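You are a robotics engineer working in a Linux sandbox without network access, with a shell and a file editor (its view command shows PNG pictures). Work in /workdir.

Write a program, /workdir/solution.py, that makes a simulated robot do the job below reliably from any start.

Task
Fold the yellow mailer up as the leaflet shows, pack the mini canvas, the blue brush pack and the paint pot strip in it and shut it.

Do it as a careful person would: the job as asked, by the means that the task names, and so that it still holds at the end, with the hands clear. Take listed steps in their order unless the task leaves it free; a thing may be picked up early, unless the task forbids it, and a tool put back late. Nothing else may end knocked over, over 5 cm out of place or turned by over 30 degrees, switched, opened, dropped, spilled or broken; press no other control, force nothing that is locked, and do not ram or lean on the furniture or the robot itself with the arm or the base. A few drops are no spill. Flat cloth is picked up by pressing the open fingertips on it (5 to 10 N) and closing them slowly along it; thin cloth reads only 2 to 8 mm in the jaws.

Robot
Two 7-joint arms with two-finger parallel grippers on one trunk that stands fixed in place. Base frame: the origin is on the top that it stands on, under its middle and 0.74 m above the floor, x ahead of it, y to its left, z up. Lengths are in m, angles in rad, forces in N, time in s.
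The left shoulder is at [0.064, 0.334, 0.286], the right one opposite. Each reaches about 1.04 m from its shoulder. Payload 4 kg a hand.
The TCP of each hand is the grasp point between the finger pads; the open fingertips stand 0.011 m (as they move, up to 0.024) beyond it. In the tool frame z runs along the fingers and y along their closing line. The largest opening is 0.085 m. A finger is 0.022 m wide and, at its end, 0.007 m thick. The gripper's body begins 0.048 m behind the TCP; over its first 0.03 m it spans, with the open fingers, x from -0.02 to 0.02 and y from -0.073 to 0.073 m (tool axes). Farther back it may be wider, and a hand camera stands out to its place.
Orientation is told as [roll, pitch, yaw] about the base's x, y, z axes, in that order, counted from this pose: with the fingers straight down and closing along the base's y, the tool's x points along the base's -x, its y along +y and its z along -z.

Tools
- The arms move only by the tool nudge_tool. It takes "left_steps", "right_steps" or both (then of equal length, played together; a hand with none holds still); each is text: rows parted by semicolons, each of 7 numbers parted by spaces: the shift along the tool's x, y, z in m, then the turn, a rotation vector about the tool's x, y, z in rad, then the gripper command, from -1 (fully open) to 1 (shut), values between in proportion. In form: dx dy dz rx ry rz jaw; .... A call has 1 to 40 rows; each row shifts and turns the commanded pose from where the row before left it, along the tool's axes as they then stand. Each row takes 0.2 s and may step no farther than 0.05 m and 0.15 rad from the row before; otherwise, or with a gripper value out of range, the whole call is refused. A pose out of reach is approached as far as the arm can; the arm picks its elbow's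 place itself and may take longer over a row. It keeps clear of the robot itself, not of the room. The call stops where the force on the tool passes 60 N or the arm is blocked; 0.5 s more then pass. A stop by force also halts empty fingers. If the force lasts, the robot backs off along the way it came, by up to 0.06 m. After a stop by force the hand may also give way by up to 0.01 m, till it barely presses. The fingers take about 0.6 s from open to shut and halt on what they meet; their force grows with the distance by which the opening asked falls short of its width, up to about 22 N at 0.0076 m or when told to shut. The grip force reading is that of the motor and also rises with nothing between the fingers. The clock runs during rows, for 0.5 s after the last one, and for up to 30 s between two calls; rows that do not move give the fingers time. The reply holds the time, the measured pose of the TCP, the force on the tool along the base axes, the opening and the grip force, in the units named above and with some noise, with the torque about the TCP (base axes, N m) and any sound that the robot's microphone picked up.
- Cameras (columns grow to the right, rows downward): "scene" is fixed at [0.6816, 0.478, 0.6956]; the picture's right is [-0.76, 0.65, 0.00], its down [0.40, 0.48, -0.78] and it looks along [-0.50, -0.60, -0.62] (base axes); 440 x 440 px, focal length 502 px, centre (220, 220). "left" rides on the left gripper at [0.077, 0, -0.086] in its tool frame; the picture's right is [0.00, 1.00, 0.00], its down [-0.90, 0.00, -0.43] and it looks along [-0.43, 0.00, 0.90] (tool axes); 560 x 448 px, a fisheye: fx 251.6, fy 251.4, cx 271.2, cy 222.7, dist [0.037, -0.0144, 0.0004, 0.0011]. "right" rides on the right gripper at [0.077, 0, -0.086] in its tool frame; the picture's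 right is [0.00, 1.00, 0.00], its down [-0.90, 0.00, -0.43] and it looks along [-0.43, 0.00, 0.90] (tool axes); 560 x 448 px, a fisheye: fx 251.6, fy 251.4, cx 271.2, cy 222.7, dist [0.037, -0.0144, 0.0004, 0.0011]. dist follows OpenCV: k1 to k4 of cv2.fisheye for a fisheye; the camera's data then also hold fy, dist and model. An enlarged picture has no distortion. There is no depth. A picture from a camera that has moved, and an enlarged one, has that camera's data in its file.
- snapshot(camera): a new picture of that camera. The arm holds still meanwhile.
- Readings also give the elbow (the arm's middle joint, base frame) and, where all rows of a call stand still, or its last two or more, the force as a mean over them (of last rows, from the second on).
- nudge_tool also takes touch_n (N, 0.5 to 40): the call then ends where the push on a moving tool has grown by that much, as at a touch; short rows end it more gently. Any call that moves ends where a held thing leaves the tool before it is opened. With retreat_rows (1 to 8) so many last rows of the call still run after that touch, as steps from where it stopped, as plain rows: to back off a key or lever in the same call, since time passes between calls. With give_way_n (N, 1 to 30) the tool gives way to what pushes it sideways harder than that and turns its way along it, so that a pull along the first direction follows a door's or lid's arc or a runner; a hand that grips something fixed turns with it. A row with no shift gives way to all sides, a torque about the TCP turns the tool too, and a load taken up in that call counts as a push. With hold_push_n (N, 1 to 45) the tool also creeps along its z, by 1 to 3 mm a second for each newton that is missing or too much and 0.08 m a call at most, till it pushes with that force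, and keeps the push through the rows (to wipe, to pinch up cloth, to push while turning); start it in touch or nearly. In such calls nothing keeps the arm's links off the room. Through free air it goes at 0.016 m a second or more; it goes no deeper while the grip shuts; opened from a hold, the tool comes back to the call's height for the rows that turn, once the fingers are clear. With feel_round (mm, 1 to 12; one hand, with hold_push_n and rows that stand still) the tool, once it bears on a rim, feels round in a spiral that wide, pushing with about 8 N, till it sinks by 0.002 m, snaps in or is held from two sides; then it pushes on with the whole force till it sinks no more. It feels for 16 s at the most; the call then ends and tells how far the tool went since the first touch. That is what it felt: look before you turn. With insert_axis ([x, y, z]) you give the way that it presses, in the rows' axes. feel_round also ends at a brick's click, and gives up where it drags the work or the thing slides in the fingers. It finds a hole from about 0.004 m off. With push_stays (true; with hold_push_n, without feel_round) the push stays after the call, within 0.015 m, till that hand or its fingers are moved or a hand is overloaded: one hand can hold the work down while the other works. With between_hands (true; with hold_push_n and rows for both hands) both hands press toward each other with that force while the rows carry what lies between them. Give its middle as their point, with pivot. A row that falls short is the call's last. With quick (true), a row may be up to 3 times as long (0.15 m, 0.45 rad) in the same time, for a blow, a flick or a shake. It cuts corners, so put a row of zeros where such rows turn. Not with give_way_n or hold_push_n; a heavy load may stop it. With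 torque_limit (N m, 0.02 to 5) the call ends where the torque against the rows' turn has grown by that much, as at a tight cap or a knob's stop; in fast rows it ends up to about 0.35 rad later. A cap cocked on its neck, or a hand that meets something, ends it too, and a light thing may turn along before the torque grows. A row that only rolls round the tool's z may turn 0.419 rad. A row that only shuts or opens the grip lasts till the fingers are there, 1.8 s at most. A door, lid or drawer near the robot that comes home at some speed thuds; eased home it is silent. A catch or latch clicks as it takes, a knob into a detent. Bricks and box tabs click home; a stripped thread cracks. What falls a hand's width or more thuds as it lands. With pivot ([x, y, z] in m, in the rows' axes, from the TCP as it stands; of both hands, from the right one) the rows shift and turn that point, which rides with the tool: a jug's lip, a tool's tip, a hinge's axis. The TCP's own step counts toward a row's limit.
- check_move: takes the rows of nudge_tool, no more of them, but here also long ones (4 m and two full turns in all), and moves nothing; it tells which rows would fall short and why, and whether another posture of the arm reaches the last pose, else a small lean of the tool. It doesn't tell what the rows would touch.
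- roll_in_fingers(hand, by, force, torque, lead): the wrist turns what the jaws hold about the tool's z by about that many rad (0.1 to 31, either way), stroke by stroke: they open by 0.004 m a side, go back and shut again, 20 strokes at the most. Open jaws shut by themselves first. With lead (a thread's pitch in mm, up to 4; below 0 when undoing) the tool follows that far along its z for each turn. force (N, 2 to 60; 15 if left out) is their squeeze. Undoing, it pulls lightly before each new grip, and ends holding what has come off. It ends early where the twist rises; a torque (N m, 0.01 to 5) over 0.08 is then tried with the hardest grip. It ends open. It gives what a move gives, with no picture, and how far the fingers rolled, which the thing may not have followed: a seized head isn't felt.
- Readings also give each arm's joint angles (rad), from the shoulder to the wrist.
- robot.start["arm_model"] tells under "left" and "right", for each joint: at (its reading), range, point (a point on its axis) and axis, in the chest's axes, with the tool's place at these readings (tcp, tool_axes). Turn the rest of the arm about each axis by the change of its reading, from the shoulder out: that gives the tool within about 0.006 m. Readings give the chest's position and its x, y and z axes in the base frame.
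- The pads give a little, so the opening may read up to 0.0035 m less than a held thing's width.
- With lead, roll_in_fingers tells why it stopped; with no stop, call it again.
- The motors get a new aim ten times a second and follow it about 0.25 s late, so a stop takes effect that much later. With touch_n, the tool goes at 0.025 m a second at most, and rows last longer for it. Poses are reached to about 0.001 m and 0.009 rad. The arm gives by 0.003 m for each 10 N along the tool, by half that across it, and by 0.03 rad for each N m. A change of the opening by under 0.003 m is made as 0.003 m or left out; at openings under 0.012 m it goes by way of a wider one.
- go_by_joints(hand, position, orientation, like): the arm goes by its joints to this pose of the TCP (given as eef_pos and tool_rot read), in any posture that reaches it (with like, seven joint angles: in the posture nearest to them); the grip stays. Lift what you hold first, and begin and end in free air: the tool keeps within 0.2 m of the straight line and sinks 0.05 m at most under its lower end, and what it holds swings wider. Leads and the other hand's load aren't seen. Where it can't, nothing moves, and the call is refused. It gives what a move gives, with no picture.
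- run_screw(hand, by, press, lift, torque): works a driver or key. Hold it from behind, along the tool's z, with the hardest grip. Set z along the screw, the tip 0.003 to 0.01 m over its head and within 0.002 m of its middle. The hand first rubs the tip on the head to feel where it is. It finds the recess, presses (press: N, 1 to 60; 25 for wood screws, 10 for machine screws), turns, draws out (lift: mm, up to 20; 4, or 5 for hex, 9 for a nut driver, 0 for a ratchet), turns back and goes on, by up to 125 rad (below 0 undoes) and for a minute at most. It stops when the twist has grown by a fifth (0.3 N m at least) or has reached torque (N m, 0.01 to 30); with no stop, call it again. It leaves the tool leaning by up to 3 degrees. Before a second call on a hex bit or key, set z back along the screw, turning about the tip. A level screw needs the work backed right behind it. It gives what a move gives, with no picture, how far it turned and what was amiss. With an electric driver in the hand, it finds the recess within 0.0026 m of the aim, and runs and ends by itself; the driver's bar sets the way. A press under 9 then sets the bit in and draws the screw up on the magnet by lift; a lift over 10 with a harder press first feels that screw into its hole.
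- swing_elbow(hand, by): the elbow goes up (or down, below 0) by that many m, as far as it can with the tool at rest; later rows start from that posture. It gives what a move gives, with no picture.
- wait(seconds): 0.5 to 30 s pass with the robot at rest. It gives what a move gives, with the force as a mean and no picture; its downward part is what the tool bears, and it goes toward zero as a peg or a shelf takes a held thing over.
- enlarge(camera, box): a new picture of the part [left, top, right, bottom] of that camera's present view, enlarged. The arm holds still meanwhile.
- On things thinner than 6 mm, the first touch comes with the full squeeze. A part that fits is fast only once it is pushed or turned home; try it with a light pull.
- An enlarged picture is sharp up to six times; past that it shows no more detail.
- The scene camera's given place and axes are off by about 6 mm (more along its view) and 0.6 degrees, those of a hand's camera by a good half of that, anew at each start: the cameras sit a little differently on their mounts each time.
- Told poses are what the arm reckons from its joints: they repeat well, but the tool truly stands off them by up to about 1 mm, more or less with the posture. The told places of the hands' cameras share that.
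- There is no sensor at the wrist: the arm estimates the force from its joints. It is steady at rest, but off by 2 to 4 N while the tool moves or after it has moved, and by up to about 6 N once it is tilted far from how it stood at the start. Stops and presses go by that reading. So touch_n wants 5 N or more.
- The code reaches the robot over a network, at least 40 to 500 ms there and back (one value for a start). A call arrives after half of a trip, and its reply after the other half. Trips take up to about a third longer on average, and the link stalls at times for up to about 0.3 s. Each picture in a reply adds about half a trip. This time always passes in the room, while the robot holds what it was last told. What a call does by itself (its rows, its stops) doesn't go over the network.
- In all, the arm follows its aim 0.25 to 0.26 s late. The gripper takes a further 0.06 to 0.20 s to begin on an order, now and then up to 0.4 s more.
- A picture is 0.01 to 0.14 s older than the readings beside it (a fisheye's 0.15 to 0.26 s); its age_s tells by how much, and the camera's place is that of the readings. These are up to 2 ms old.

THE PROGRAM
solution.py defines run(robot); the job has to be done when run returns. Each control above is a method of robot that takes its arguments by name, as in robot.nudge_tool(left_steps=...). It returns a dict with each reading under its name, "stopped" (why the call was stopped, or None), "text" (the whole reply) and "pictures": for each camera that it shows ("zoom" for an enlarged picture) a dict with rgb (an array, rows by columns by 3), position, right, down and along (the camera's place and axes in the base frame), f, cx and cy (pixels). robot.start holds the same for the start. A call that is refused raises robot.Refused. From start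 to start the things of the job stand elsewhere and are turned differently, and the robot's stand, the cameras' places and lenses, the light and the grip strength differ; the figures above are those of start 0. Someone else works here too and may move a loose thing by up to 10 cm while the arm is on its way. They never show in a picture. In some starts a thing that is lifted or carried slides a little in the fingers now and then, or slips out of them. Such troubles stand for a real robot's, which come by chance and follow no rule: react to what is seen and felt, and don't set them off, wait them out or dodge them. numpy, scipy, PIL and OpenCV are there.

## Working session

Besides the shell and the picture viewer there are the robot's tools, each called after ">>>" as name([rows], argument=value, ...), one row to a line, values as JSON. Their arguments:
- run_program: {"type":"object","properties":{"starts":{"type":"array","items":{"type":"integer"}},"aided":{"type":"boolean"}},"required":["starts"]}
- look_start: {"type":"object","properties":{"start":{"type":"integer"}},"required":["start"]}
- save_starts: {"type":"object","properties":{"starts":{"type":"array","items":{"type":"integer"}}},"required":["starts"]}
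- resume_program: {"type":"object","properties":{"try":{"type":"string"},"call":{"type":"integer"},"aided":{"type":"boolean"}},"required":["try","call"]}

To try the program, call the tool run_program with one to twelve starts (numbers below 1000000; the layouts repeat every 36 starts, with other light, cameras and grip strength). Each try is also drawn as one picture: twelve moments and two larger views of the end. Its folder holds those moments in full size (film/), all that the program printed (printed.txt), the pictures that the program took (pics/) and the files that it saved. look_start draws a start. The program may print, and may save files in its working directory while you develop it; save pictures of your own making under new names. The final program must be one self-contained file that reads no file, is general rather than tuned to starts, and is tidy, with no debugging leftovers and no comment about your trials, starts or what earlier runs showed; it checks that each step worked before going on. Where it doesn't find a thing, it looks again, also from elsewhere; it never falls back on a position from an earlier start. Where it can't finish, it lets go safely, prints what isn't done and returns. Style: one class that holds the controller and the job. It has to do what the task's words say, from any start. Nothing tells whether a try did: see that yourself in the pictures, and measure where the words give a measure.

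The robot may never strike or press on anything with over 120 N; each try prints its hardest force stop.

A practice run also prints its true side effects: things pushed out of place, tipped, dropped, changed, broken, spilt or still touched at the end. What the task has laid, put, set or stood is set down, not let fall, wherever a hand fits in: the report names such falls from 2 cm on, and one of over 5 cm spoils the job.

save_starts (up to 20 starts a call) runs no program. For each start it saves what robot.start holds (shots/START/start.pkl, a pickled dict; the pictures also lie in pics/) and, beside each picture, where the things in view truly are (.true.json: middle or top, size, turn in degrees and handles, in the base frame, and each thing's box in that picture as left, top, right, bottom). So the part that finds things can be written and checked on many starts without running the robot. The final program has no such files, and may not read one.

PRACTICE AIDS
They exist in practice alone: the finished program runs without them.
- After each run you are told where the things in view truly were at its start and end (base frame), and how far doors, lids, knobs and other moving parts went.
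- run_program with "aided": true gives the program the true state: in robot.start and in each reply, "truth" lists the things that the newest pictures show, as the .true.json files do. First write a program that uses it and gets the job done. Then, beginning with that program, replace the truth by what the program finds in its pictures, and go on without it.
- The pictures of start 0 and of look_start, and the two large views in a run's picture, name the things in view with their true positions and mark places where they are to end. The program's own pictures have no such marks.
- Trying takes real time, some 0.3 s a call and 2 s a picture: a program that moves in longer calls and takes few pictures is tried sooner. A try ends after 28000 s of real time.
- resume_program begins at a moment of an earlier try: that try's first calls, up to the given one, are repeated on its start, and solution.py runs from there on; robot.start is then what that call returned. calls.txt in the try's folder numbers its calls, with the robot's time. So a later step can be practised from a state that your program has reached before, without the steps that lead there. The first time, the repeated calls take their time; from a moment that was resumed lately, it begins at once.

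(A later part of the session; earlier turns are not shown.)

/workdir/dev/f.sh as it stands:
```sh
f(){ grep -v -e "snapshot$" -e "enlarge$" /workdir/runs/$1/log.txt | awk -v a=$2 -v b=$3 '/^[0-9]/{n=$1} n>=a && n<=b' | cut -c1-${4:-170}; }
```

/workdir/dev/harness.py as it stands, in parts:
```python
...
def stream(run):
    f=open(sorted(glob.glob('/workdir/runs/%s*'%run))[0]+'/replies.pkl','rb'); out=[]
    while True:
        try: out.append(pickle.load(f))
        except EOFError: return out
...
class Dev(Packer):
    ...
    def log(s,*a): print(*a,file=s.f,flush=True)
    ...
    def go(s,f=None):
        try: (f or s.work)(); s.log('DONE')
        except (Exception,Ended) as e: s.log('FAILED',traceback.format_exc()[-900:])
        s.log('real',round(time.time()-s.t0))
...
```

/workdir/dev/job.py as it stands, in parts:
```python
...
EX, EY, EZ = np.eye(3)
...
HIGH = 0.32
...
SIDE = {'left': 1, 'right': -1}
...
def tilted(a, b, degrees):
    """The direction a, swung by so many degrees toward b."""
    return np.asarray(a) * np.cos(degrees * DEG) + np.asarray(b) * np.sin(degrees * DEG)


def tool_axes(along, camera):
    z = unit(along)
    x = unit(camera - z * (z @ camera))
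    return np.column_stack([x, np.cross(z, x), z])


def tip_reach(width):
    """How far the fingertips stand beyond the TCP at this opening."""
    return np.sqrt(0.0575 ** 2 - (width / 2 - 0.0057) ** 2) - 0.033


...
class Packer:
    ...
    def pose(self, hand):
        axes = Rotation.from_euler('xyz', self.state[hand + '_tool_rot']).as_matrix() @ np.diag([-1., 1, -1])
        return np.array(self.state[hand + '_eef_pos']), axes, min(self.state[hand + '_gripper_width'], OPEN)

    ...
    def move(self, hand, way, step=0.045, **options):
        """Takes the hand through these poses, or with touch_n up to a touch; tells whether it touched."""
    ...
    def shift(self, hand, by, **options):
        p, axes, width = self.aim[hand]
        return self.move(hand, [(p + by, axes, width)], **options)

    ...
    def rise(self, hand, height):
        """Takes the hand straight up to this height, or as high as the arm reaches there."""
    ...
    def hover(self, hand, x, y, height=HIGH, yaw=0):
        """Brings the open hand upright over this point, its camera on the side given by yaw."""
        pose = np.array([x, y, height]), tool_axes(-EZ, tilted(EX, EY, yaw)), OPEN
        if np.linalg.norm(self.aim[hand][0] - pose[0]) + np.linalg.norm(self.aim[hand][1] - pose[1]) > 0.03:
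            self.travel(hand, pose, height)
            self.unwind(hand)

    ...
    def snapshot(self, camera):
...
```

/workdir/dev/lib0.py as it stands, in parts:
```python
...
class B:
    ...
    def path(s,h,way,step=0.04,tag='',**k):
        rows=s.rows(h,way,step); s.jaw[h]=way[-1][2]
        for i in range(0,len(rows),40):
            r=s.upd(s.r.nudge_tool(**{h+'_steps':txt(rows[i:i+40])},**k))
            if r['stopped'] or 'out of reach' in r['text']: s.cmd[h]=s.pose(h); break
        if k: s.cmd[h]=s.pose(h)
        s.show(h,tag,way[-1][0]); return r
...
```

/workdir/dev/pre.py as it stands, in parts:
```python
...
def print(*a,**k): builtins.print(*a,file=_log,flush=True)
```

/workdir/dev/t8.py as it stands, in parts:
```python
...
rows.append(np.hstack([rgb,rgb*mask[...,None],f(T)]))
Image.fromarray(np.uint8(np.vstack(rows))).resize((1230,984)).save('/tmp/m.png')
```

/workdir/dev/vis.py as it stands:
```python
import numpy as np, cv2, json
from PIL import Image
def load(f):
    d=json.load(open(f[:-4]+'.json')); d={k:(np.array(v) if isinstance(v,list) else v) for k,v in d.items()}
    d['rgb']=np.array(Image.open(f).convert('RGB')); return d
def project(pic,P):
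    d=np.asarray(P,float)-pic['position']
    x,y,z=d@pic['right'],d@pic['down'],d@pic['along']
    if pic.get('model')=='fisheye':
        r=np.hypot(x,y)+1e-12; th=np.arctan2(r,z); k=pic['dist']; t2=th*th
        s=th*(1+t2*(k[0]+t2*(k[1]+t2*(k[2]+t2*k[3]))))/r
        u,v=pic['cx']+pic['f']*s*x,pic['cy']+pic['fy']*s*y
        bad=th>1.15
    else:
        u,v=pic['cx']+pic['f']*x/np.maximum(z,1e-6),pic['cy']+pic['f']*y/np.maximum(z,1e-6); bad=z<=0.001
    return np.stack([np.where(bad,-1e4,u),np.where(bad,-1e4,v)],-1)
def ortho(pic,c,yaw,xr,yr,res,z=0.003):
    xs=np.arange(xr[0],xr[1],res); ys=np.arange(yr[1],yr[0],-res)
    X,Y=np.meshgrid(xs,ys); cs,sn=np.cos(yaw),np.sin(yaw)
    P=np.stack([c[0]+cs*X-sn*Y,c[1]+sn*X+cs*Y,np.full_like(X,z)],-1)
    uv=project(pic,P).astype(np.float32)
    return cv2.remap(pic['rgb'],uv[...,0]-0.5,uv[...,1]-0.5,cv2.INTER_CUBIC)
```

```bash
cd /workdir; bash dev/s.sh 057 14
```

```text
== /workdir/runs/057_start72
20 49 raise_elbow<unwind swing_elbow right [0.5 0.4 -0.7 1.4 0.3 1.4 0.3] -> [0.6 0.4 -0.5 1.4 0.2 1.4 0.4] ['right hand out of reach, approached as far as the arm can: r
36 CHOSE left [0.303 0.183 0.027] ((0, 0, 0),) n 19 top 0.32
43 CHOSE left [0.334 0.255 0.32 ] (([0.32 , 0.255, 0.   ]),) n 9 top 0.32
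86 178 raise_elbow<approach swing_elbow left [0.7 0.8 -0.7 1.3 0.5 1.3 1.8] -> [0.9 0.7 -0.4 1.3 0.2 1.2 1.9] ['left hand out of reach, approached as far as the arm can: 
105 FIT measure<measure<fold_tray 328 [ 0.4 -0.3  0.2] fw 87/3 rfe -9/0 lfe -13/0
105 FIT measure<measure<fold_tray 335 [ 0.4 -0.3  0.2] lfe -13/0
105 MEASURE front 4 true 2.8 [23622, 0, 137, 2290, 5869, 10435, 15610, 21002, 23563, 23562, 23681, 23840, 24048, 24259]
109 FIT approach<lift_edge<fold_front_wall 308 [ 0.4 -0.4  0.2] lfe -13/0
120 233 rise<hover L tip[1 42 254] e[1 0 -55] F[0 -1 0] w85.0 ['left hand out of reach, approached as far as the arm can: row 7 (row 7: the arm would meet the other arm; 
120 RuntimeError: the left hand fell short
122 235 rise<let_go L tip[1 41 259] e[0 0 -50] F[0 0 -1] w85.0 ['left hand out of reach, approached as far as the arm can: row 1 (row 1: the arm would meet the other arm;
124 PRINT Not done: folding the mailer, packing the three things, shutting it (the left hand fell short).
124 DONE
124 real 311
== /workdir/runs/057_start74
36 CHOSE right [0.337 0.191 0.027] ((, 0, 0),) n 25 top 0.32
43 CHOSE right [0.25  0.245 0.32 ] (([0.26 , 0.255, 3.927]),) n 10 top 0.32
86 196 raise_elbow<approach swing_elbow left [0.6 0.8 -0.9 1.2 0.6 1.3 1.6] -> [0.9 0.7 -0.3 1.3 0.2 1.2 1.9] ['left hand out of reach, approached as far as the arm can: 
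106 229 rise<hover L tip[1 41 194] e[0 -1 -115] F[-1 0 0] w85.0 ['left hand out of reach, approached as far as the arm can: row 6 (row 6: the arm would meet the other arm
106 RuntimeError: the left hand fell short
108 231 rise<let_go L tip[1 41 193] e[0 0 -116] F[-1 0 1] w85.0 ['left hand out of reach, approached as far as the arm can: row 1 (row 1: the arm would meet the other arm
110 PRINT Not done: folding the mailer, packing the three things, shutting it (the left hand fell short).
110 DONE
110 real 306
== /workdir/runs/057_start75
94 FIT measure<measure<fold_tray 233 [-0.5  0.3 -0.1] fw 87/2 rfe -10/0 lfe -12/0
94 FIT measure<measure<fold_tray 250 [-0.4  0.3 -0.1] lfe -12/0
94 MEASURE front 4 true 2.2 [23207, 0, 402, 2224, 5228, 9101, 13569, 18455, 20890, 22473, 23363, 23629, 24049, 24651]
98 FIT approach<lift_edge<fold_front_wall 230 [-0.2  0.2 -0.1] lfe -12/0
108 FIT measure<measure<fold_tray 228 [-0.6 -0.6 -0.3] fw 87/3 rfe -10/0 lfe -12/0
108 FIT measure<measure<fold_tray 245 [-0.5 -0.7 -0.2] lfe -12/0
108 MEASURE front 5 true 2.9 [23255, 0, 348, 2128, 5149, 8958, 13475, 18328, 20906, 22530, 23407, 23630, 24043, 24578]
112 FIT approach<lift_edge<fold_front_wall 227 [-0.3 -0.6 -0.2] lfe -12/0
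123 265 rise<hover L tip[2 40 178] e[0 0 -130] F[0 0 0] w85.0 ['left hand out of reach, approached as far as the arm can: row 5 (row 5: the arm would meet the other arm; 
123 RuntimeError: the left hand fell short
125 268 rise<let_go L tip[3 40 178] e[0 0 -131] F[0 0 0] w85.0 ['left hand out of reach, approached as far as the arm can: row 1 (row 1: the arm would meet the other arm;
127 PRINT Not done: folding the mailer, packing the three things, shutting it (the left hand fell short).
127 DONE
127 real 342
== /workdir/runs/057_start77
355 682 raise_elbow<approach swing_elbow left [-0.5 0.3 -0.6 2.1 -0.8 0.9 0.5] -> [-0.3 0.3 -0.3 2.1 -0.9 1. 0.6] ['left hand out of reach, approached as far as the arm c
358 FIT approach<roll_side<lock_side 198 [-3.4  1.5 -0.5] liw 88/91
394 CHOSE left [0.556 0.294 0.023] ((0, 0, 0),) n 13 top 0.32
416 CHOSE left [0.229 0.527 0.028] ((0, -15, 0),) n 7 top 0.32
423 CHOSE left [0.264 0.599 0.32 ] (([0.26  , 0.595 , 0.7854]),) n 6 top 0.32
431 CHOSE left [0.26  0.595 0.026] ((0, 0, 0),) n 9 top 0.32
453 CHOSE left [0.134 0.623 0.027] ((0, 0, 0),) n 14 top 0.32
500 954 raise_elbow<approach swing_elbow right [-1.4 -0.8 -0.7 2.1 -0.5 1.7 -0.8] -> [0.2 -0.3 -0.1 2.1 -0. 1.4 -1.9] ['right hand out of reach, approached as far as the 
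507 966 raise_elbow<approach swing_elbow left [0.2 0.3 -1. 2.3 -0.9 0.1 1.4] -> [0.3 0.3 -0.8 2.3 -1.2 0.2 1.7] ['left hand out of reach, approached as far as the arm can
510 FIT approach<fold_wing<shut 401 [-3.4  2.  -0.3]
519 FIT measure<measure<shut 386 [-3.2  1.8 -0.2]
523 FIT approach<hold_rim<shut 364 [-3.2  0.5 -0.8] rlw 94/98
555 DONE
555 real 1093
== /workdir/runs/057_start78
3 7 hover<park R tip[250 -219 310] e[150 300 1] F[0 1 -2] w85.0 STOP stopped in row 21 (right hand): the arm was blocked (hand on something outside); the commanded pose i
3 RuntimeError: the right hand was stopped in row 21 (right hand): the arm was blocked (hand on something outside); the commanded pose is now the measured one
5 PRINT Not done: folding the mailer, packing the three things, shutting it (the right hand was stopped in row 21 (right hand): the arm was blocked (hand on something out
5 DONE
5 real 4
== /workdir/runs/057_start81
12 35 raise_elbow<unwind swing_elbow left [0.6 0.3 -0.7 1.5 0.2 1.4 1.5] -> [0.8 0.3 -0.3 1.5 0.1 1.4 1.7] ['left hand out of reach, approached as far as the arm can: row
37 CHOSE right [0.369 0.153 0.027] ((, 0, 0),) n 24 top 0.32
44 CHOSE right [0.33  0.225 0.32 ] (([0.34 , 0.235, 3.927]),) n 10 top 0.32
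108 252 raise_elbow<approach swing_elbow left [0.7 0.8 -0.8 1.2 0.5 1.3 1.5] -> [0.9 0.7 -0.4 1.2 0.2 1.3 1.7] ['left hand out of reach, approached as far as the arm can:
128 293 rise<hover L tip[1 41 185] e[0 0 -123] F[0 0 0] w85.0 ['left hand out of reach, approached as far as the arm can: row 5 (row 5: the arm would meet the other arm; 
128 RuntimeError: the left hand fell short
130 295 rise<let_go L tip[1 41 185] e[0 0 -124] F[0 0 0] w85.0 ['left hand out of reach, approached as far as the arm can: row 1 (row 1: the arm would meet the other arm;
132 PRINT Not done: folding the mailer, packing the three things, shutting it (the left hand fell short).
132 DONE
132 real 335
== /workdir/runs/057_start82
37 CHOSE right [0.355 0.053 0.027] ((0, 0, 0),) n 23 top 0.32
44 CHOSE right [0.27  0.205 0.32 ] (([0.26  , 0.195 , 0.7854]),) n 10 top 0.32
109 258 raise_elbow<approach swing_elbow left [0.7 0.7 -0.6 1.3 0.4 1.3 1.8] -> [0.9 0.7 -0.3 1.3 0.2 1.2 1.9] ['left hand out of reach, approached as far as the arm can:
141 334 raise_elbow<approach swing_elbow right [-0.2 0.4 -0.5 1.7 0.2 1.1 1.5] -> [-0.1 0.4 -0.2 1.8 0.1 1.1 1.6] ['right hand out of reach, approached as far as the arm 
209 477 raise_elbow<approach swing_elbow left [1.3 0.5 0.8 1.7 -0.5 1.4 -1.9] -> [1. 0.5 0.4 1.7 -0.4 1.3 -2. ] ['left hand out of reach, approached as far as the arm can
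280 624 raise_elbow<approach swing_elbow left [-0.8 0.5 -1. 2. -0.5 0.8 0.3] -> [-0.4 0.4 -0.4 2. -0.8 1. 0.6] ['left hand out of reach, approached as far as the arm can:
312 CHOSE right [0.104 0.19  0.023] ((0, 0, 0),) n 30 top 0.32
334 CHOSE right [ 0.268 -0.666  0.026] ((0, 0, 0),) n 12 top 0.32
356 CHOSE right [0.27  0.204 0.027] ((0, 0, 0),) n 27 top 0.32
402 877 raise_elbow<approach swing_elbow right [-1.4 -0.8 -0.7 2.1 -0.5 1.7 -0.7] -> [-0.3 -0.4 -0.4 2.1 -0.2 1.4 -1.6] ['right hand out of reach, approached as far as th
409 891 raise_elbow<approach swing_elbow left [0.2 0.3 -1. 2.3 -1. 0.1 1.5] -> [0.3 0.2 -0.8 2.3 -1.3 0.1 1.7] ['left hand out of reach, approached as far as the arm can:
435 941 raise_elbow<approach swing_elbow right [-0.3 -0.3 -0.5 2.1 -0.2 1.6 -1.7] -> [0. -0.3 -0.3 2.1 -0.2 1.5 -1.8] ['right hand out of reach, approached as far as the 
459 DONE
459 real 979
== /workdir/runs/057_start83
418 932 raise_elbow<approach swing_elbow left [1.5 0.4 0.8 2. -1.1 0.8 -1.6] -> [1.1 0.4 0.2 2. -0.8 0.6 -1.8] ['left hand out of reach, approached as far as the arm can:
431 955 raise_elbow<approach swing_elbow right [-0.2 -0.3 -0.4 2.1 -0.2 1.6 -1.7] -> [0.2 -0.3 -0.1 2.1 -0.1 1.5 -1.9] ['right hand out of reach, approached as far as the
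445 FIT measure<measure<shut 196 [ 1.6 -1.  -1. ] l 91/54 tf 90/56 llw 94/98
445 FIT measure<measure<shut 180 [ 1.8 -1.9 -0.3] tf 90/56 llw 94/98
450 FIT approach<tuck_in<shut 267 [ 1.9 -0.2 -0.2] tf 90/56 llw 94/98
461 FIT measure<measure<shut 196 [ 2.4 -0.2  0. ] l 91/55 tf 90/56 llw 94/98
461 FIT measure<measure<shut 182 [ 2.5 -0.6 -0.1] tf 90/56 llw 94/98
466 FIT approach<tuck_in<shut 263 [2.4 0.3 0.1] tf 90/56 llw 94/98
477 FIT measure<measure<shut 199 [ 2.7  0.8 -0.5] l 91/55 tf 90/55 llw 94/98
477 FIT measure<measure<shut 186 [ 2.7 -0.  -0.5] tf 90/55 llw 94/98
477 RuntimeError: the fold lid does not stay
481 PRINT Not done: shutting it (the fold lid does not stay).
481 DONE
481 real 1079
== /workdir/runs/057_start86
243 482 overbend<fold_front_ear L tip[66 -39 51] e[-34 -14 -1] F[-2 -1 0] w3.6 STOP stopped in row 4 (left hand): the held thing left the tool; the commanded pose is now 
251 494 raise_elbow<approach swing_elbow left [1.2 0.4 0.9 1.9 -0.3 1. -1.7] -> [1.1 0.3 0.7 1.9 -0.3 1. -1.8] ['left hand out of reach, approached as far as the arm can:
307 590 raise_elbow<approach swing_elbow left [-0.7 0.5 -0.8 2. -0.6 0.9 0.4] -> [-0.4 0.4 -0.4 2. -0.8 1. 0.6] ['left hand out of reach, approached as far as the arm can
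339 CHOSE right [ 0.519 -0.445  0.023] ((0, 0, 0),) n 27 top 0.32
361 CHOSE left [0.179 0.427 0.028] ((0, -15, 20),) n 10 top 0.32
368 CHOSE left [0.14  0.601 0.32 ] (([0.14  , 0.595 , 1.5708]),) n 11 top 0.32
376 712 raise_elbow<unwind swing_elbow left [-1.6 0.7 -1.8 1.7 0.7 1.6 -0.2] -> [-1.2 0.2 -0.8 1.7 0.1 1.3 0.5] ['left hand out of reach, approached as far as the arm can
378 CHOSE left [0.14  0.595 0.026] ((0, 0, 0),) n 13 top 0.32
401 CHOSE left [0.562 0.277 0.027] ((0, 0, 0),) n 13 top 0.32
447 834 raise_elbow<approach swing_elbow right [-1.4 -0.7 -0.7 2.1 -0.5 1.7 -0.8] -> [-0.2 -0.4 -0.4 2.1 -0.1 1.4 -1.7] ['right hand out of reach, approached as far as th
454 845 raise_elbow<approach swing_elbow left [0.2 0.3 -1. 2.3 -0.8 0.1 1.3] -> [0.3 0.3 -0.9 2.3 -1.2 0.1 1.7] ['left hand out of reach, approached as far as the arm can
480 884 raise_elbow<approach swing_elbow right [-0.2 -0.3 -0.5 2.1 -0.2 1.5 -1.7] -> [-0.2 -0.3 -0.5 2.1 -0.2 1.5 -1.7] ['right hand out of reach, approached as far as th
504 DONE
504 real 986
== /workdir/runs/057_start87
226 432 raise_elbow<approach swing_elbow right [-0.3 0.4 -0.5 1.7 0.2 1.1 1.5] -> [-0.1 0.4 -0.2 1.7 0.1 1.1 1.6] ['right hand out of reach, approached as far as the arm 
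294 546 raise_elbow<approach swing_elbow left [1.3 0.4 1. 1.9 -0.4 1. -1.7] -> [1. 0.3 0.6 1.9 -0.2 1. -1.9] ['left hand out of reach, approached as far as the arm can: r
350 644 raise_elbow<approach swing_elbow left [-0.7 0.4 -0.8 2.1 -0.7 0.9 0.4] -> [-0.2 0.3 -0.2 2.1 -0.9 1. 0.7] ['left hand out of reach, approached as far as the arm c
383 CHOSE left [0.56  0.313 0.023] ((0, 0, 0),) n 12 top 0.32
393 720 put_in<pack L tip[343 -184 47] e[143 -14 1] F[1 0 -1] w0.0 STOP stopped in row 10 (left hand): the held thing left the tool; the commanded pose is now the measure
420 CHOSE left [0.492 0.157 0.023] ((0, 0, 0),) n 17 top 0.32
442 CHOSE left [0.242 0.528 0.026] ((0, 0, 0),) n 12 top 0.32
464 CHOSE left [0.13  0.644 0.027] ((0, 0, 0),) n 14 top 0.32
511 928 raise_elbow<approach swing_elbow right [-1.4 -0.8 -0.7 2. -0.5 1.7 -0.8] -> [-0.3 -0.4 -0.4 2.1 -0.2 1.4 -1.7] ['right hand out of reach, approached as far as the
518 939 raise_elbow<approach swing_elbow left [0.2 0.2 -0.9 2.3 -1.2 0.2 1.7] -> [0.5 0.2 -0.5 2.3 -1.3 0.3 1.9] ['left hand out of reach, approached as far as the arm ca
532 964 raise_elbow<approach swing_elbow left [1.4 0.4 0.7 2. -1. 0.8 -1.5] -> [1.3 0.4 0.6 2. -1. 0.7 -1.6] ['left hand out of reach, approached as far as the arm can: r
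545 983 raise_elbow<approach swing_elbow right [-0.3 -0.3 -0.5 2.1 -0.2 1.5 -1.8] -> [0.1 -0.3 -0.3 2.1 -0.2 1.5 -2. ] ['right hand out of reach, approached as far as the
569 DONE
569 real 1074
== /workdir/runs/057_start88
120 CHOSE right [0.155 0.135 0.32 ] (([0.14 , 0.135, 0.   ]),) n 11 top 0.32
135 295 raise_elbow<approach swing_elbow left [0.6 0.7 -0.8 1.3 0.5 1.3 2. ] -> [0.9 0.6 -0.2 1.3 0.1 1.2 2.3] ['left hand out of reach, approached as far as the arm can:
197 411 raise_elbow<approach swing_elbow right [0.7 0.3 0.8 2.1 -0.1 1.2 -1.4] -> [0.3 0.2 0.3 2.1 -0.1 1.2 -1.5] ['right hand out of reach, approached as far as the arm 
250 500 raise_elbow<approach swing_elbow left [1.1 0.5 0.5 1.7 -0.4 1.3 -2. ] -> [0.9 0.4 0.3 1.7 -0.3 1.3 -2.1] ['left hand out of reach, approached as far as the arm ca
322 618 raise_elbow<approach swing_elbow left [-0.5 0.4 -0.5 2. -0.8 1. 0.5] -> [-0.3 0.4 -0.3 2. -0.8 1. 0.6] ['left hand out of reach, approached as far as the arm can:
355 CHOSE right [0.244 0.235 0.023] ((0, 0, 0),) n 28 top 0.32
378 CHOSE right [ 0.275 -0.677  0.026] ((0, 0, 0),) n 10 top 0.32
400 CHOSE right [0.156 0.135 0.027] ((0, 0, 0),) n 29 top 0.32
422 787 raise_elbow<unwind swing_elbow right [-1.5 0.5 -1.4 1.6 0.5 1.5 0.1] -> [-1.1 0.2 -0.6 1.6 0.1 1.4 0.4] ['right hand out of reach, approached as far as the arm ca
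449 844 raise_elbow<approach swing_elbow right [-1.3 -0.7 -0.7 2.1 -0.4 1.7 -0.8] -> [-0.1 -0.3 -0.3 2.1 -0.1 1.4 -1.7] ['right hand out of reach, approached as far as th
456 856 raise_elbow<approach swing_elbow left [0.2 0.3 -1. 2.3 -1. 0.1 1.5] -> [0.3 0.3 -0.8 2.3 -1.3 0.1 1.8] ['left hand out of reach, approached as far as the arm can:
482 896 raise_elbow<approach swing_elbow right [-0.1 -0.3 -0.4 2.1 -0.2 1.5 -1.8] -> [-0.1 -0.3 -0.4 2.1 -0.2 1.5 -1.8] ['right hand out of reach, approached as far as th
506 DONE
506 real 981
== /workdir/runs/057_start90
35 FIND blue brush pack 0.98 [ 276. -520.  157.] [11. 34.  2.]
75 FIND blue brush pack 0.98 [ 276. -520.  157.] [11. 34.  2.]
78 CHOSE right [0.267 0.186 0.027] ((, 0, 0),) n 27 top 0.32
88 CHOSE right [0.267 0.184 0.027] ((, 0, 0),) n 27 top 0.32
93 CHOSE right [0.214 0.146 0.027] ((0, 0, 0),) n 28 top 0.32
100 CHOSE right [0.27  0.205 0.32 ] (([0.26  , 0.195 , 0.7854]),) n 20 top 0.32
111 FIND blue brush pack 0.98 [ 276. -525.  157.] [11. 29.  2.]
114 240 raise_elbow<approach swing_elbow left [0.7 0.8 -0.8 1.2 0.5 1.3 1.7] -> [0.9 0.7 -0.2 1.2 0.2 1.2 2. ] ['left hand out of reach, approached as far as the arm can:
134 273 rise<hover L tip[1 41 198] e[0 0 -111] F[2 -2 -1] w85.0 ['left hand out of reach, approached as far as the arm can: row 6 (row 6: the arm would meet the other arm
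134 RuntimeError: the left hand fell short
136 275 rise<let_go L tip[1 41 198] e[0 0 -111] F[2 -2 -1] w85.0 ['left hand out of reach, approached as far as the arm can: row 1 (row 1: the arm would meet the other ar
138 PRINT Not done: folding the mailer, packing the three things, shutting it (the left hand fell short).
138 DONE
138 real 338
```

```bash
cd /workdir; . dev/f.sh; f 057_start72 84 124 260; echo; f 057_start78 0 10 400
```

```text
84 175 approach<hold_floor L tip[26 22 201] e[-1 -1 1] F[1 -1 0] w85.0
85 176 approach<hold_floor L tip[-1 41 190] e[-1 -1 1] F[0 -1 0] w85.0
86 178 raise_elbow<approach swing_elbow left [0.7 0.8 -0.7 1.3 0.5 1.3 1.8] -> [0.9 0.7 -0.4 1.3 0.2 1.2 1.9] ['left hand out of reach, approached as far as the arm can: row 1']
FIT approach<hold_floor<fold_tray 478 [ 0.1 -0.3  0.3] 
90 181 approach<hold_floor L tip[0 42 7] e[0 0 -1] F[0 -1 1] w85.0
91 183 press<hold_floor L tip[0 42 2] e[0 0 -6] F[5 1 19] w85.0
92 185 approach<lift_edge R tip[-21 -157 175] e[1 0 -1] F[-2 0 1] w0.0
FIT approach<lift_edge<fold_front_wall 307 [ 0.5 -0.5  0.4] 
96 188 approach<lift_edge R tip[-21 -158 8] e[1 0 0] F[0 -1 1] w0.0
97 190 lift_edge<fold_front_wall R tip[-21 -150 -2] e[1 -4 1] F[2 -7 0] w0.0
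98 192 lift_edge<fold_front_wall R tip[-21 -132 42] e[1 -1 0] F[3 -2 0] w0.0 fw=3 box(372, -145, 98, 0)
99 195 overbend<fold_front_wall R tip[-21 -19 24] e[1 -1 0] F[0 -2 1] w0.0
100 204 overbend<fold_front_wall wait
101 206 overbend<fold_front_wall R tip[-22 -88 61] e[0 0 0] F[1 1 2] w0.0
102 207 rise<fold_tray R tip[-22 -88 177] e[0 0 1] F[0 1 1] w0.0
FIT measure<measure<fold_tray 328 [ 0.4 -0.3  0.2] fw 87/3 rfe -9/0 lfe -13/0
FIT measure<measure<fold_tray 335 [ 0.4 -0.3  0.2] lfe -13/0
MEASURE front 4 true 2.8 [23622, 0, 137, 2290, 5869, 10435, 15610, 21002, 23563, 23562, 23681, 23840, 24048, 24259]
106 209 approach<lift_edge R tip[-22 -157 175] e[0 0 0] F[2 2 1] w0.0
FIT approach<lift_edge<fold_front_wall 308 [ 0.4 -0.4  0.2] lfe -13/0
110 211 approach<lift_edge R tip[-23 -158 12] e[-1 -1 0] F[1 0 2] w0.0
111 213 lift_edge<fold_front_wall R tip[-23 -149 3] e[-1 -4 1] F[1 -5 1] w0.0
112 216 lift_edge<fold_front_wall R tip[-23 -136 42] e[-1 -5 0] F[0 -7 -1] w0.0 fw=36
113 218 overbend<fold_front_wall R tip[-22 -23 32] e[0 -5 8] F[-2 -7 18] w0.0 fw=144 lfe=-16 rfe=-16
114 227 overbend<fold_front_wall wait fw=146 lfe=-27 rfe=-27
115 229 overbend<fold_front_wall R tip[-23 -88 60] e[0 -1 -1] F[1 0 0] w0.0 fw=86 lfe=-12 rfe=-12
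116 230 rise<fold_tray R tip[-22 -88 176] e[0 0 0] F[0 -1 1] w0.0
FIT measure<measure<fold_tray 458 [ 0.1 -0.   0.1] 
MEASURE front 85 true 86.3 [0, 12535, 12079, 11476, 10849, 10111, 7932, 3598, 510, 74, 30, 148, 427, 1184]
120 233 rise<hover L tip[1 42 254] e[1 0 -55] F[0 -1 0] w85.0 ['left hand out of reach, approached as far as the arm can: row 7 (row 7: the arm would meet the other arm; short by 0.014 m and 0.0 rad)']
FAILED ^^^
  File "/workdir/dev/job.py", line 423, in withdraw
    self.hover(hand, 0.38, self.place[1] + SIDE[hand] * 0.3)
    ~~~~~~~~~~^^^^^^^^^^^^^^^^^^^^^^^^^^^^^^^^^^^^^^^^^^^^^^
  File "/workdir/dev/job.py", line 415, in hover
    self.travel(hand, pose, height)
    ~~~~~~~~~~~^^^^^^^^^^^^^^^^^^^^
  File "/workdir/dev/job.py", line 387, in travel
    self.rise(hand, over)
    ~~~~~~~~~^^^^^^^^^^^^
  File "/workdir/dev/job.py", line 376, in rise
    self.move(hand, [raised(self.aim[hand], height)])
    ~~~~~~~~~^^^^^^^^^^^^^^^^^^^^^^^^^^^^^^^^^^^^^^^^
  File "/workdir/dev/job.py", line 326, in move
    raise RuntimeError('the %s hand fell short' % hand)
RuntimeError: the left hand fell short

121 234 grip<let_go L tip[1 42 254] e[0 0 0] F[0 -1 0] w85.0
122 235 rise<let_go L tip[1 41 259] e[0 0 -50] F[0 0 -1] w85.0 ['left hand out of reach, approached as far as the arm can: row 1 (row 1: the arm would meet the other arm; short by 0.023 m and 0.0 rad)']
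123 236 grip<let_go R tip[-22 -88 175] e[0 0 0] F[1 0 1] w19.9
124 237 rise<let_go R tip[-22 -88 296] e[-1 1 0] F[1 -1 0] w19.9
PRINT Not done: folding the mailer, packing the three things, shutting it (the left hand fell short).
DONE
real 311

1 1 rise<survey L tip[237 564 309] e[-1 0 0] F[0 -2 0] w85.0 box(180, 148, -115, 0) canvas[85 -186 8 -38 0] brush[95 701 8 -152 0] pot[210 -188 9 110 0]
2 2 rise<survey R tip[200 91 309] e[-1 0 0] F[-1 0 -1] w85.0
3 7 hover<park R tip[250 -219 310] e[150 300 1] F[0 1 -2] w85.0 STOP stopped in row 21 (right hand): the arm was blocked (hand on something outside); the commanded pose is now the
FAILED nd)
    ~~~~~^^^^^^
  File "/workdir/dev/job.py", line 419, in park
    self.hover(hand, 0.35, SIDE[hand] * 0.52)
    ~~~~~~~~~~^^^^^^^^^^^^^^^^^^^^^^^^^^^^^^^
  File "/workdir/dev/job.py", line 415, in hover
    self.travel(hand, pose, height)
    ~~~~~~~~~~~^^^^^^^^^^^^^^^^^^^^
  File "/workdir/dev/job.py", line 388, in travel
    self.move(hand, self.descent(hand, pose, over))
    ~~~~~~~~~^^^^^^^^^^^^^^^^^^^^^^^^^^^^^^^^^^^^^^
  File "/workdir/dev/job.py", line 334, in move
    raise RuntimeError('the %s hand was %s' % (hand, stop))
RuntimeError: the right hand was stopped in row 21 (right hand): the arm was blocked (hand on something outside); the commanded pose is now the measured one

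4 8 grip<let_go L tip[237 564 308] e[0 0 0] F[-1 -1 0] w85.0
5 8 grip<let_go R tip[250 -219 311] e[0 0 0] F[-1 0 0] w85.0
PRINT Not done: folding the mailer, packing the three things, shutting it (the right hand was stopped in row 21 (right hand): the arm was blocked (hand on something outside); the commanded pose is now the measured one).
DONE
real 4
```

View /workdir/runs/057_start78/film.png

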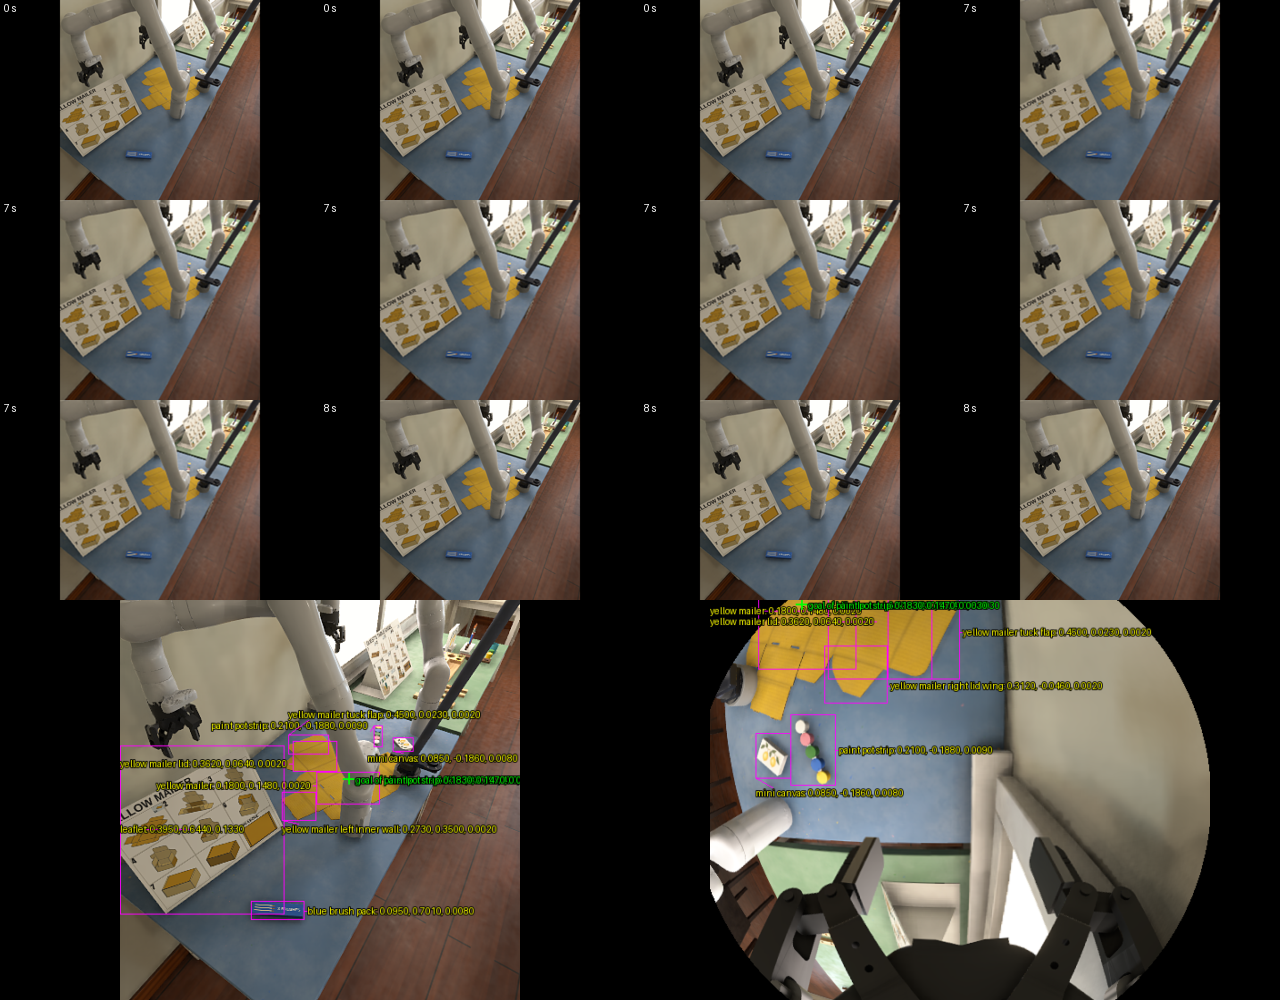

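```bash
cd /workdir; python - <<'P'
import sys; sys.path.insert(0,'dev')
from harness import *
S=stream('057_start78')
for nm,r,*k in S:
    print(nm,[ (key,np.round(r[key],3)) for key in ('left_eef_pos','right_eef_pos','right_tool_rot','right_joint angles','right_elbow','right_contact_force')])
print(S[3][2])
print(S[3][1]['text'])
P
ls shots | tr '\n' ' '; cat dev/layouts.py | head -40; ls runs/057_start78/film runs/057_start78/pics
```

```text
start [('left_eef_pos', array([0.488, 0.564, 0.264])), ('right_eef_pos', array([0.451, 0.091, 0.283])), ('right_tool_rot', array([0., 0., 0.])), ('right_joint angles', array([ 0.853,  0.667,  0.072,  0.977, -0.044,  1.497,  2.347])), ('right_elbow', array([ 0.236, -0.137,  0.616])), ('right_contact_force', array([0., 0., 0.]))]
nudge_tool [('left_eef_pos', array([0.487, 0.564, 0.32 ])), ('right_eef_pos', array([0.451, 0.091, 0.283])), ('right_tool_rot', array([0., 0., 0.])), ('right_joint angles', array([ 0.853,  0.668,  0.072,  0.977, -0.044,  1.497,  2.347])), ('right_elbow', array([ 0.236, -0.137,  0.616])), ('right_contact_force', array([0., 0., 0.]))]
nudge_tool [('left_eef_pos', array([0.487, 0.564, 0.319])), ('right_eef_pos', array([0.45 , 0.091, 0.32 ])), ('right_tool_rot', array([0., 0., 0.])), ('right_joint angles', array([ 0.848,  0.663,  0.065,  0.869, -0.04 ,  1.611,  2.342])), ('right_elbow', array([ 0.236, -0.139,  0.617])), ('right_contact_force', array([-1. , -0.5, -1.2]))]
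nudge_tool [('left_eef_pos', array([0.487, 0.564, 0.319])), ('right_eef_pos', array([ 0.5  , -0.22 ,  0.321])), ('right_tool_rot', array([ 0.005,  0.077, -1.581])), ('right_joint angles', array([ 0.518,  0.344,  0.471,  1.426, -0.234,  1.4  ,  1.529])), ('right_elbow', array([ 0.188, -0.264,  0.681])), ('right_contact_force', array([ 0. ,  0.8, -1.6]))]
nudge_tool [('left_eef_pos', array([0.487, 0.564, 0.319])), ('right_eef_pos', array([ 0.501, -0.22 ,  0.322])), ('right_tool_rot', array([-0.005,  0.096, -1.588])), ('right_joint angles', array([ 0.499,  0.349,  0.469,  1.417, -0.255,  1.414,  1.539])), ('right_elbow', array([ 0.191, -0.265,  0.68 ])), ('right_contact_force', array([-0.5,  0.9,  0.6]))]
nudge_tool [('left_eef_pos', array([0.487, 0.564, 0.319])), ('right_eef_pos', array([ 0.5  , -0.22 ,  0.322])), ('right_tool_rot', array([-0.007,  0.096, -1.59 ])), ('right_joint angles', array([ 0.499,  0.349,  0.469,  1.415, -0.257,  1.415,  1.539])), ('right_elbow', array([ 0.192, -0.265,  0.68 ])), ('right_contact_force', array([-0.8,  0.4,  0.2]))]
{'right_steps': '-0.011318 -0.020190 -0.000006 0.000000 0.000000 0.087266 -1.000;-0.013034 -0.019127 -0.000006 0.000000 0.000000 0.087266 -1.000;-0.012811 -0.018691 -0.000006 0.000000 0.000000 0.087266 -1.000;-0.014391 -0.017503 -0.000006 0.000000 0.000000 0.087266 -1.000;-0.011151 -0.018177 -0.000006 0.000000 0.000000 0.087266 -1.000;-0.012692 -0.017136 -0.000006 0.000000 0.000000 0.087266 -1.000;-0.010491 -0.018171 -0.000006 0.000000 0.000000 0.087266 -1.000;-0.012035 -0.017187 -0.000006 0.000000 0.000000 0.087266 -1.000;-0.013433 -0.016009 -0.000006 0.000000 0.000000 0.087266 -1.000;-0.014777 -0.014777 -0.000006 0.000000 0.000000 0.087266 -1.000;-0.015819 -0.013274 -0.000006 0.000000 0.000000 0.087266 -1.000;-0.016916 -0.011845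 -0.000006 0.000000 0.000000 0.087266 -1.000;-0.017532 -0.010122 -0.000006 0.000000 0.000000 0.087266 -1.000;-0.018348 -0.008556 -0.000006 0.000000 0.000000 0.087266 -1.000;-0.018502 -0.006734 -0.000006 0.000000 0.000000 0.087266 -1.000;-0.019019 -0.005096 -0.000006 0.000000 0.000000 0.087266 -1.000;-0.018706 -0.003298 -0.000006 0.000000 0.000000 0.087266 -1.000;-0.018922 -0.001655 -0.000006 0.000000 0.000000 0.087266 -1.000;-0.018170 -0.000000 -0.000006 0.000000 0.000000 0.087266 -1.000;-0.018100 0.001584 -0.000006 0.000000 0.000000 0.087266 -1.000;-0.017348 0.000817 -0.000006 0.000000 0.000000 0.087266 -1.000;-0.017211 0.002325 -0.000006 0.000000 0.000000 0.087266 -1.000;-0.017792 -0.001585 -0.000006 0.000000 0.000000 0.087266 -1.000;-0.017862 -0.000029 -0.000006 0.000000 0.000000 0.087266 -1.000;-0.017391 -0.000056 -0.000006 0.000000 0.000000 0.087266 -1.000;-0.017329 0.001460 -0.000006 0.000000 0.000000 0.087266 -1.000;-0.016865 0.001384 -0.000006 0.000000 0.000000 0.087266 -1.000;-0.016680 0.002848 -0.000006 0.000000 0.000000 0.087266 -1.000;-0.016227 0.002724 -0.000006 0.000000 0.000000 0.087266 -1.000;-0.015928 0.004128 -0.000006 0.000000 0.000000 0.087266 -1.000;-0.015492 0.003957 -0.000006 0.000000 0.000000 0.087266 -1.000;-0.015088 0.005292 -0.000006 0.000000 0.000000 0.087266 -1.000;-0.014674 0.005077 -0.000006 0.000000 0.000000 0.087266 -1.000;-0.014176 0.006337 -0.000006 0.000000 0.000000 0.087266 -1.000;-0.013788 0.006079 -0.000006 0.000000 0.000000 0.087266 -1.000;-0.013205 0.007258 -0.000006 0.000000 0.000000 0.087266 -1.000'}
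t: 6.6
left_eef_pos: [0.4874, 0.5639, 0.3192]
left_tool_rot: [0.002, 0.0, 0.0]
left_contact_force: [-1.4, -1.2, 0.7]
left_wrist_torque: [0.26, -0.17, 0.01]
left_gripper_width: 0.0852
left_grip_force: 0.0
left_joint angles: [-0.141, 0.461, 0.6, 1.283, -0.255, 1.473, -2.424]
left_elbow: [0.2479, 0.363, 0.6611]
right_eef_pos: [0.5001, -0.2195, 0.3211]
right_tool_rot: [0.005, 0.077, -1.581]
right_contact_force: [0.0, 0.8, -1.6]
right_wrist_torque: [-0.09, 0.0, 0.03]
right_gripper_width: 0.0852
right_grip_force: 0.0
right_joint angles: [0.518, 0.344, 0.471, 1.426, -0.234, 1.4, 1.529]
right_elbow: [0.1879, -0.2639, 0.6811]
right joints allow a turn about the tool's z of: [5.236, -1.571]
chest position: [0.0001, -0.0002, 0.2858]
chest axes: [[1.0, -0.0003, -0.0001], [0.0003, 1.0, 0.0], [0.0001, 0.0, 1.0]]
stops so far: 1
stopped in row 21 (right hand): the arm was blocked (hand on something outside); the commanded pose is now the measured one
0 1 10 11 12 13 14 15 16 17 18 19 2 20 21 22 23 24 25 26 27 28 29 3 30 31 32 33 34 35 4 5 6 7 8 9 import sys,pickle; sys.path.insert(0,'dev')
from vis import *
res=0.0035; xr=(-0.85,0.85); yr=(-0.3,0.7)
tiles=[]
for s in range(36):
    d=pickle.load(open(f'shots/{s}/start.pkl','rb'))
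    acc=None
    for c in ('scene','left','right'):
        o=ortho(d['pictures'][c],(0,0),-np.pi/2,xr,yr,res,0)
        if acc is None: acc=o
        else:
            o16=o.astype(int)
            m=((o16[...,2]>o16[...,0]+10)|((o16[...,0]>o16[...,2]+70)&(o16[...,1]>o16[...,2]+50)))|(acc.sum(-1)==0)
            acc[m]=o[m]
    acc=np.ascontiguousarray(acc)
    def px(x,y): return int((-y-xr[0])/res),int((yr[1]-x)/res)
    for p in ((0,0),(0.06,0.33),(0.06,-0.33)): cv2.circle(acc,px(*p),int(0.046/res),(255,0,0),1)
    cv2.putText(acc,str(s),(5,20),0,0.7,(255,255,255),2)
    tiles.append(acc)
for k in range(2):
    T=tiles[k*18:k*18+18]+[tiles[0]*0]*2
    Image.fromarray(np.vstack([np.hstack(T[i*4:i*4+4]) for i in range(5)])).save(f'/tmp/m{k}.png')
runs/057_start78/film:
00_0s.png
01_0s.png
02_0s.png
03_7s.png
04_7s.png
05_7s.png
06_7s.png
07_7s.png
08_7s.png
09_8s.png
10_8s.png
11_8s.png

runs/057_start78/pics:
000_left.json
000_left.png
000_right.json
000_right.png
000_scene.json
000_scene.png
```

```bash
cd /workdir; cat > /tmp/b.py <<'P'
import sys,pickle; sys.path.insert(0,'dev')
from vis import *
res=0.003; xr=(-0.95,0.95); yr=(-0.2,0.85)
tiles=[]
for s in (4,5,6,13,14,15,17,21,33):
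    d=pickle.load(open(f'shots/{s}/start.pkl','rb'))
    acc=None
    for c in ('scene','left','right'):
        o=ortho(d['pictures'][c],(0,0),-np.pi/2,xr,yr,res,0)
        if acc is None: acc=o
        else:
            o16=o.astype(int)
            m=((o16[...,2]>o16[...,0]+10)|((o16[...,0]>o16[...,2]+70)&(o16[...,1]>o16[...,2]+50)))|(acc.sum(-1)==0)
            acc[m]=o[m]
    acc=np.ascontiguousarray(acc)
    def px(x,y): return int((-y-xr[0])/res),int((yr[1]-x)/res)
    for p in ((0,0),(0.06,0.33),(0.06,-0.33)): cv2.circle(acc,px(*p),int(0.046/res),(255,0,0),1)
    for x in (0.5,0.6,0.7): cv2.line(acc,px(x,-0.9),px(x,0.9),(255,0,255),1)
    for h in ('left','right'): cv2.circle(acc,px(*d[h+'_eef_pos'][:2]),4,(0,255,0),-1)
    cv2.putText(acc,str(s),(5,20),0,0.7,(255,255,255),2)
    print(s,d['left_eef_pos'],d['right_eef_pos'])
    tiles.append(acc)
Image.fromarray(np.vstack([np.hstack(tiles[i*3:i*3+3]) for i in range(3)])).save('/tmp/m.png')
P
python /tmp/b.py
```

```text
4 [0.4638, 0.5925, 0.2353] [0.3755, 0.0122, 0.2738]
5 [0.4024, 0.4964, 0.3172] [0.3736, 0.0441, 0.3141]
6 [0.4243, 0.629, 0.3302] [0.3714, 0.0555, 0.2407]
13 [0.4349, 0.5947, 0.3189] [0.3757, 0.0132, 0.2811]
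14 [0.4367, 0.1437, 0.2893] [0.4198, -0.187, 0.3242]
15 [0.4472, 0.5611, 0.3051] [0.3763, -0.0032, 0.2553]
17 [0.4356, 0.3248, 0.2457] [0.4474, -0.1061, 0.3268]
21 [0.3533, 0.5113, 0.3416] [0.376, 0.0132, 0.2353]
33 [0.3742, -0.033, 0.2506] [0.4409, -0.6096, 0.252]
```

View /tmp/m.png

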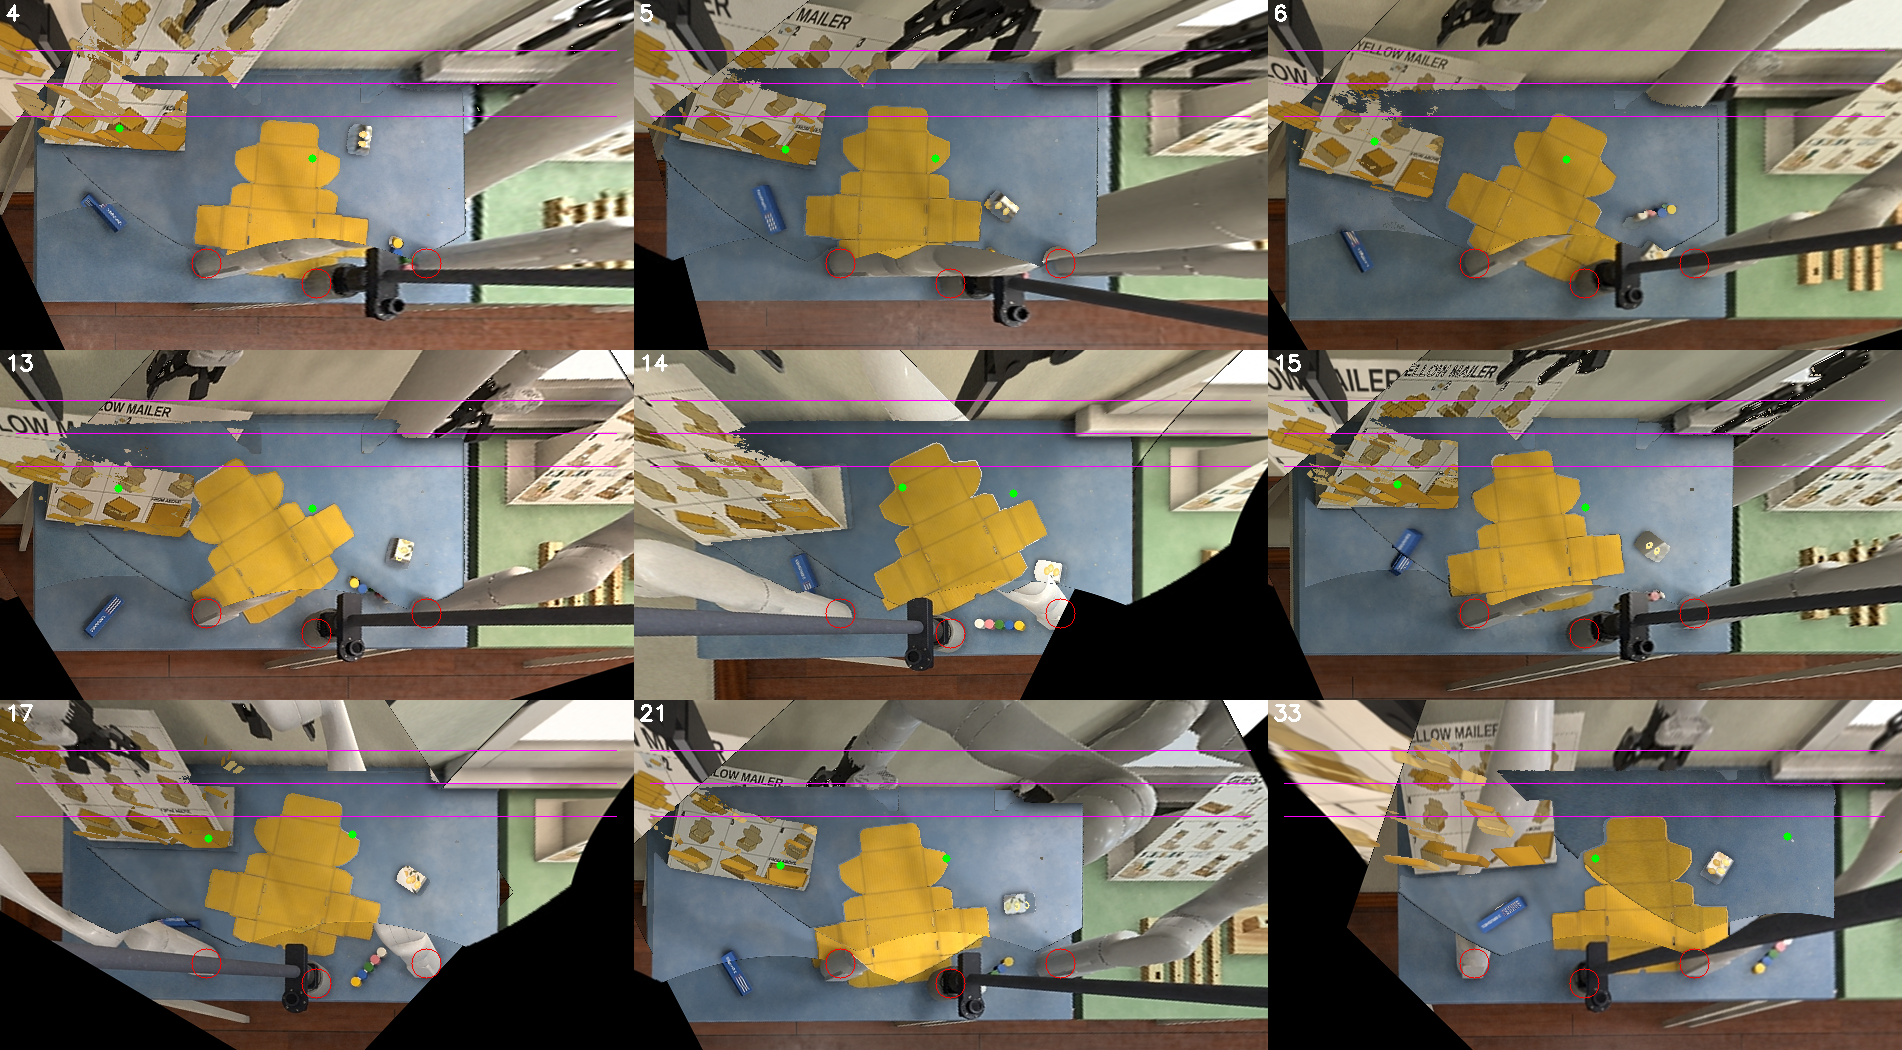

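```bash
cd /workdir; cat > solution.py <<'P'
import sys; sys.path.insert(0,'/workdir/dev')
from harness import *
def run(robot):
    s=Dev(robot)
    def f():
        for hand in SIDE: s.rise(hand,HIGH)
        s.hover('left',0.3,0.55)
        p,a,w=s.aim['right']; s.move('right',[(np.r_[0.35,p[1],p[2]],a,w)])
        s.move('right',[(np.r_[0.35,-0.3,p[2]],a,w)])
        s.hover('right',0.35,-0.3)
        for y in (-0.1,-0.4):
            s.hover('right',0.38,y); pic=s.snapshot('right')
        ax=tool_axes(tilted(-EZ,EX,50),EX+EZ)
        for y,z in ((-0.1,0.3),(-0.1,0.1),(-0.3,0.3),(-0.3,0.2),(-0.3,0.1),(-0.3,0.04),(-0.45,0.3),(-0.45,0.2),(-0.45,0.1),(-0.45,0.04)):
            s.move('right',[(np.r_[0.48,y,z],ax,0)])
            t=s.shift('right',EX*0.24,step=0.01,touch_n=8)
            p,a,w=s.pose('right'); print('probe',y,z,t,np.round(p+a[:,2]*tip_reach(0),3)); s.log('PROBE',y,z,t,np.round(p+a[:,2]*tip_reach(0),3))
            s.move('right',[(np.r_[0.48,y,z],ax,0)])
    s.go(f)
P
```

```text
(no output)
```

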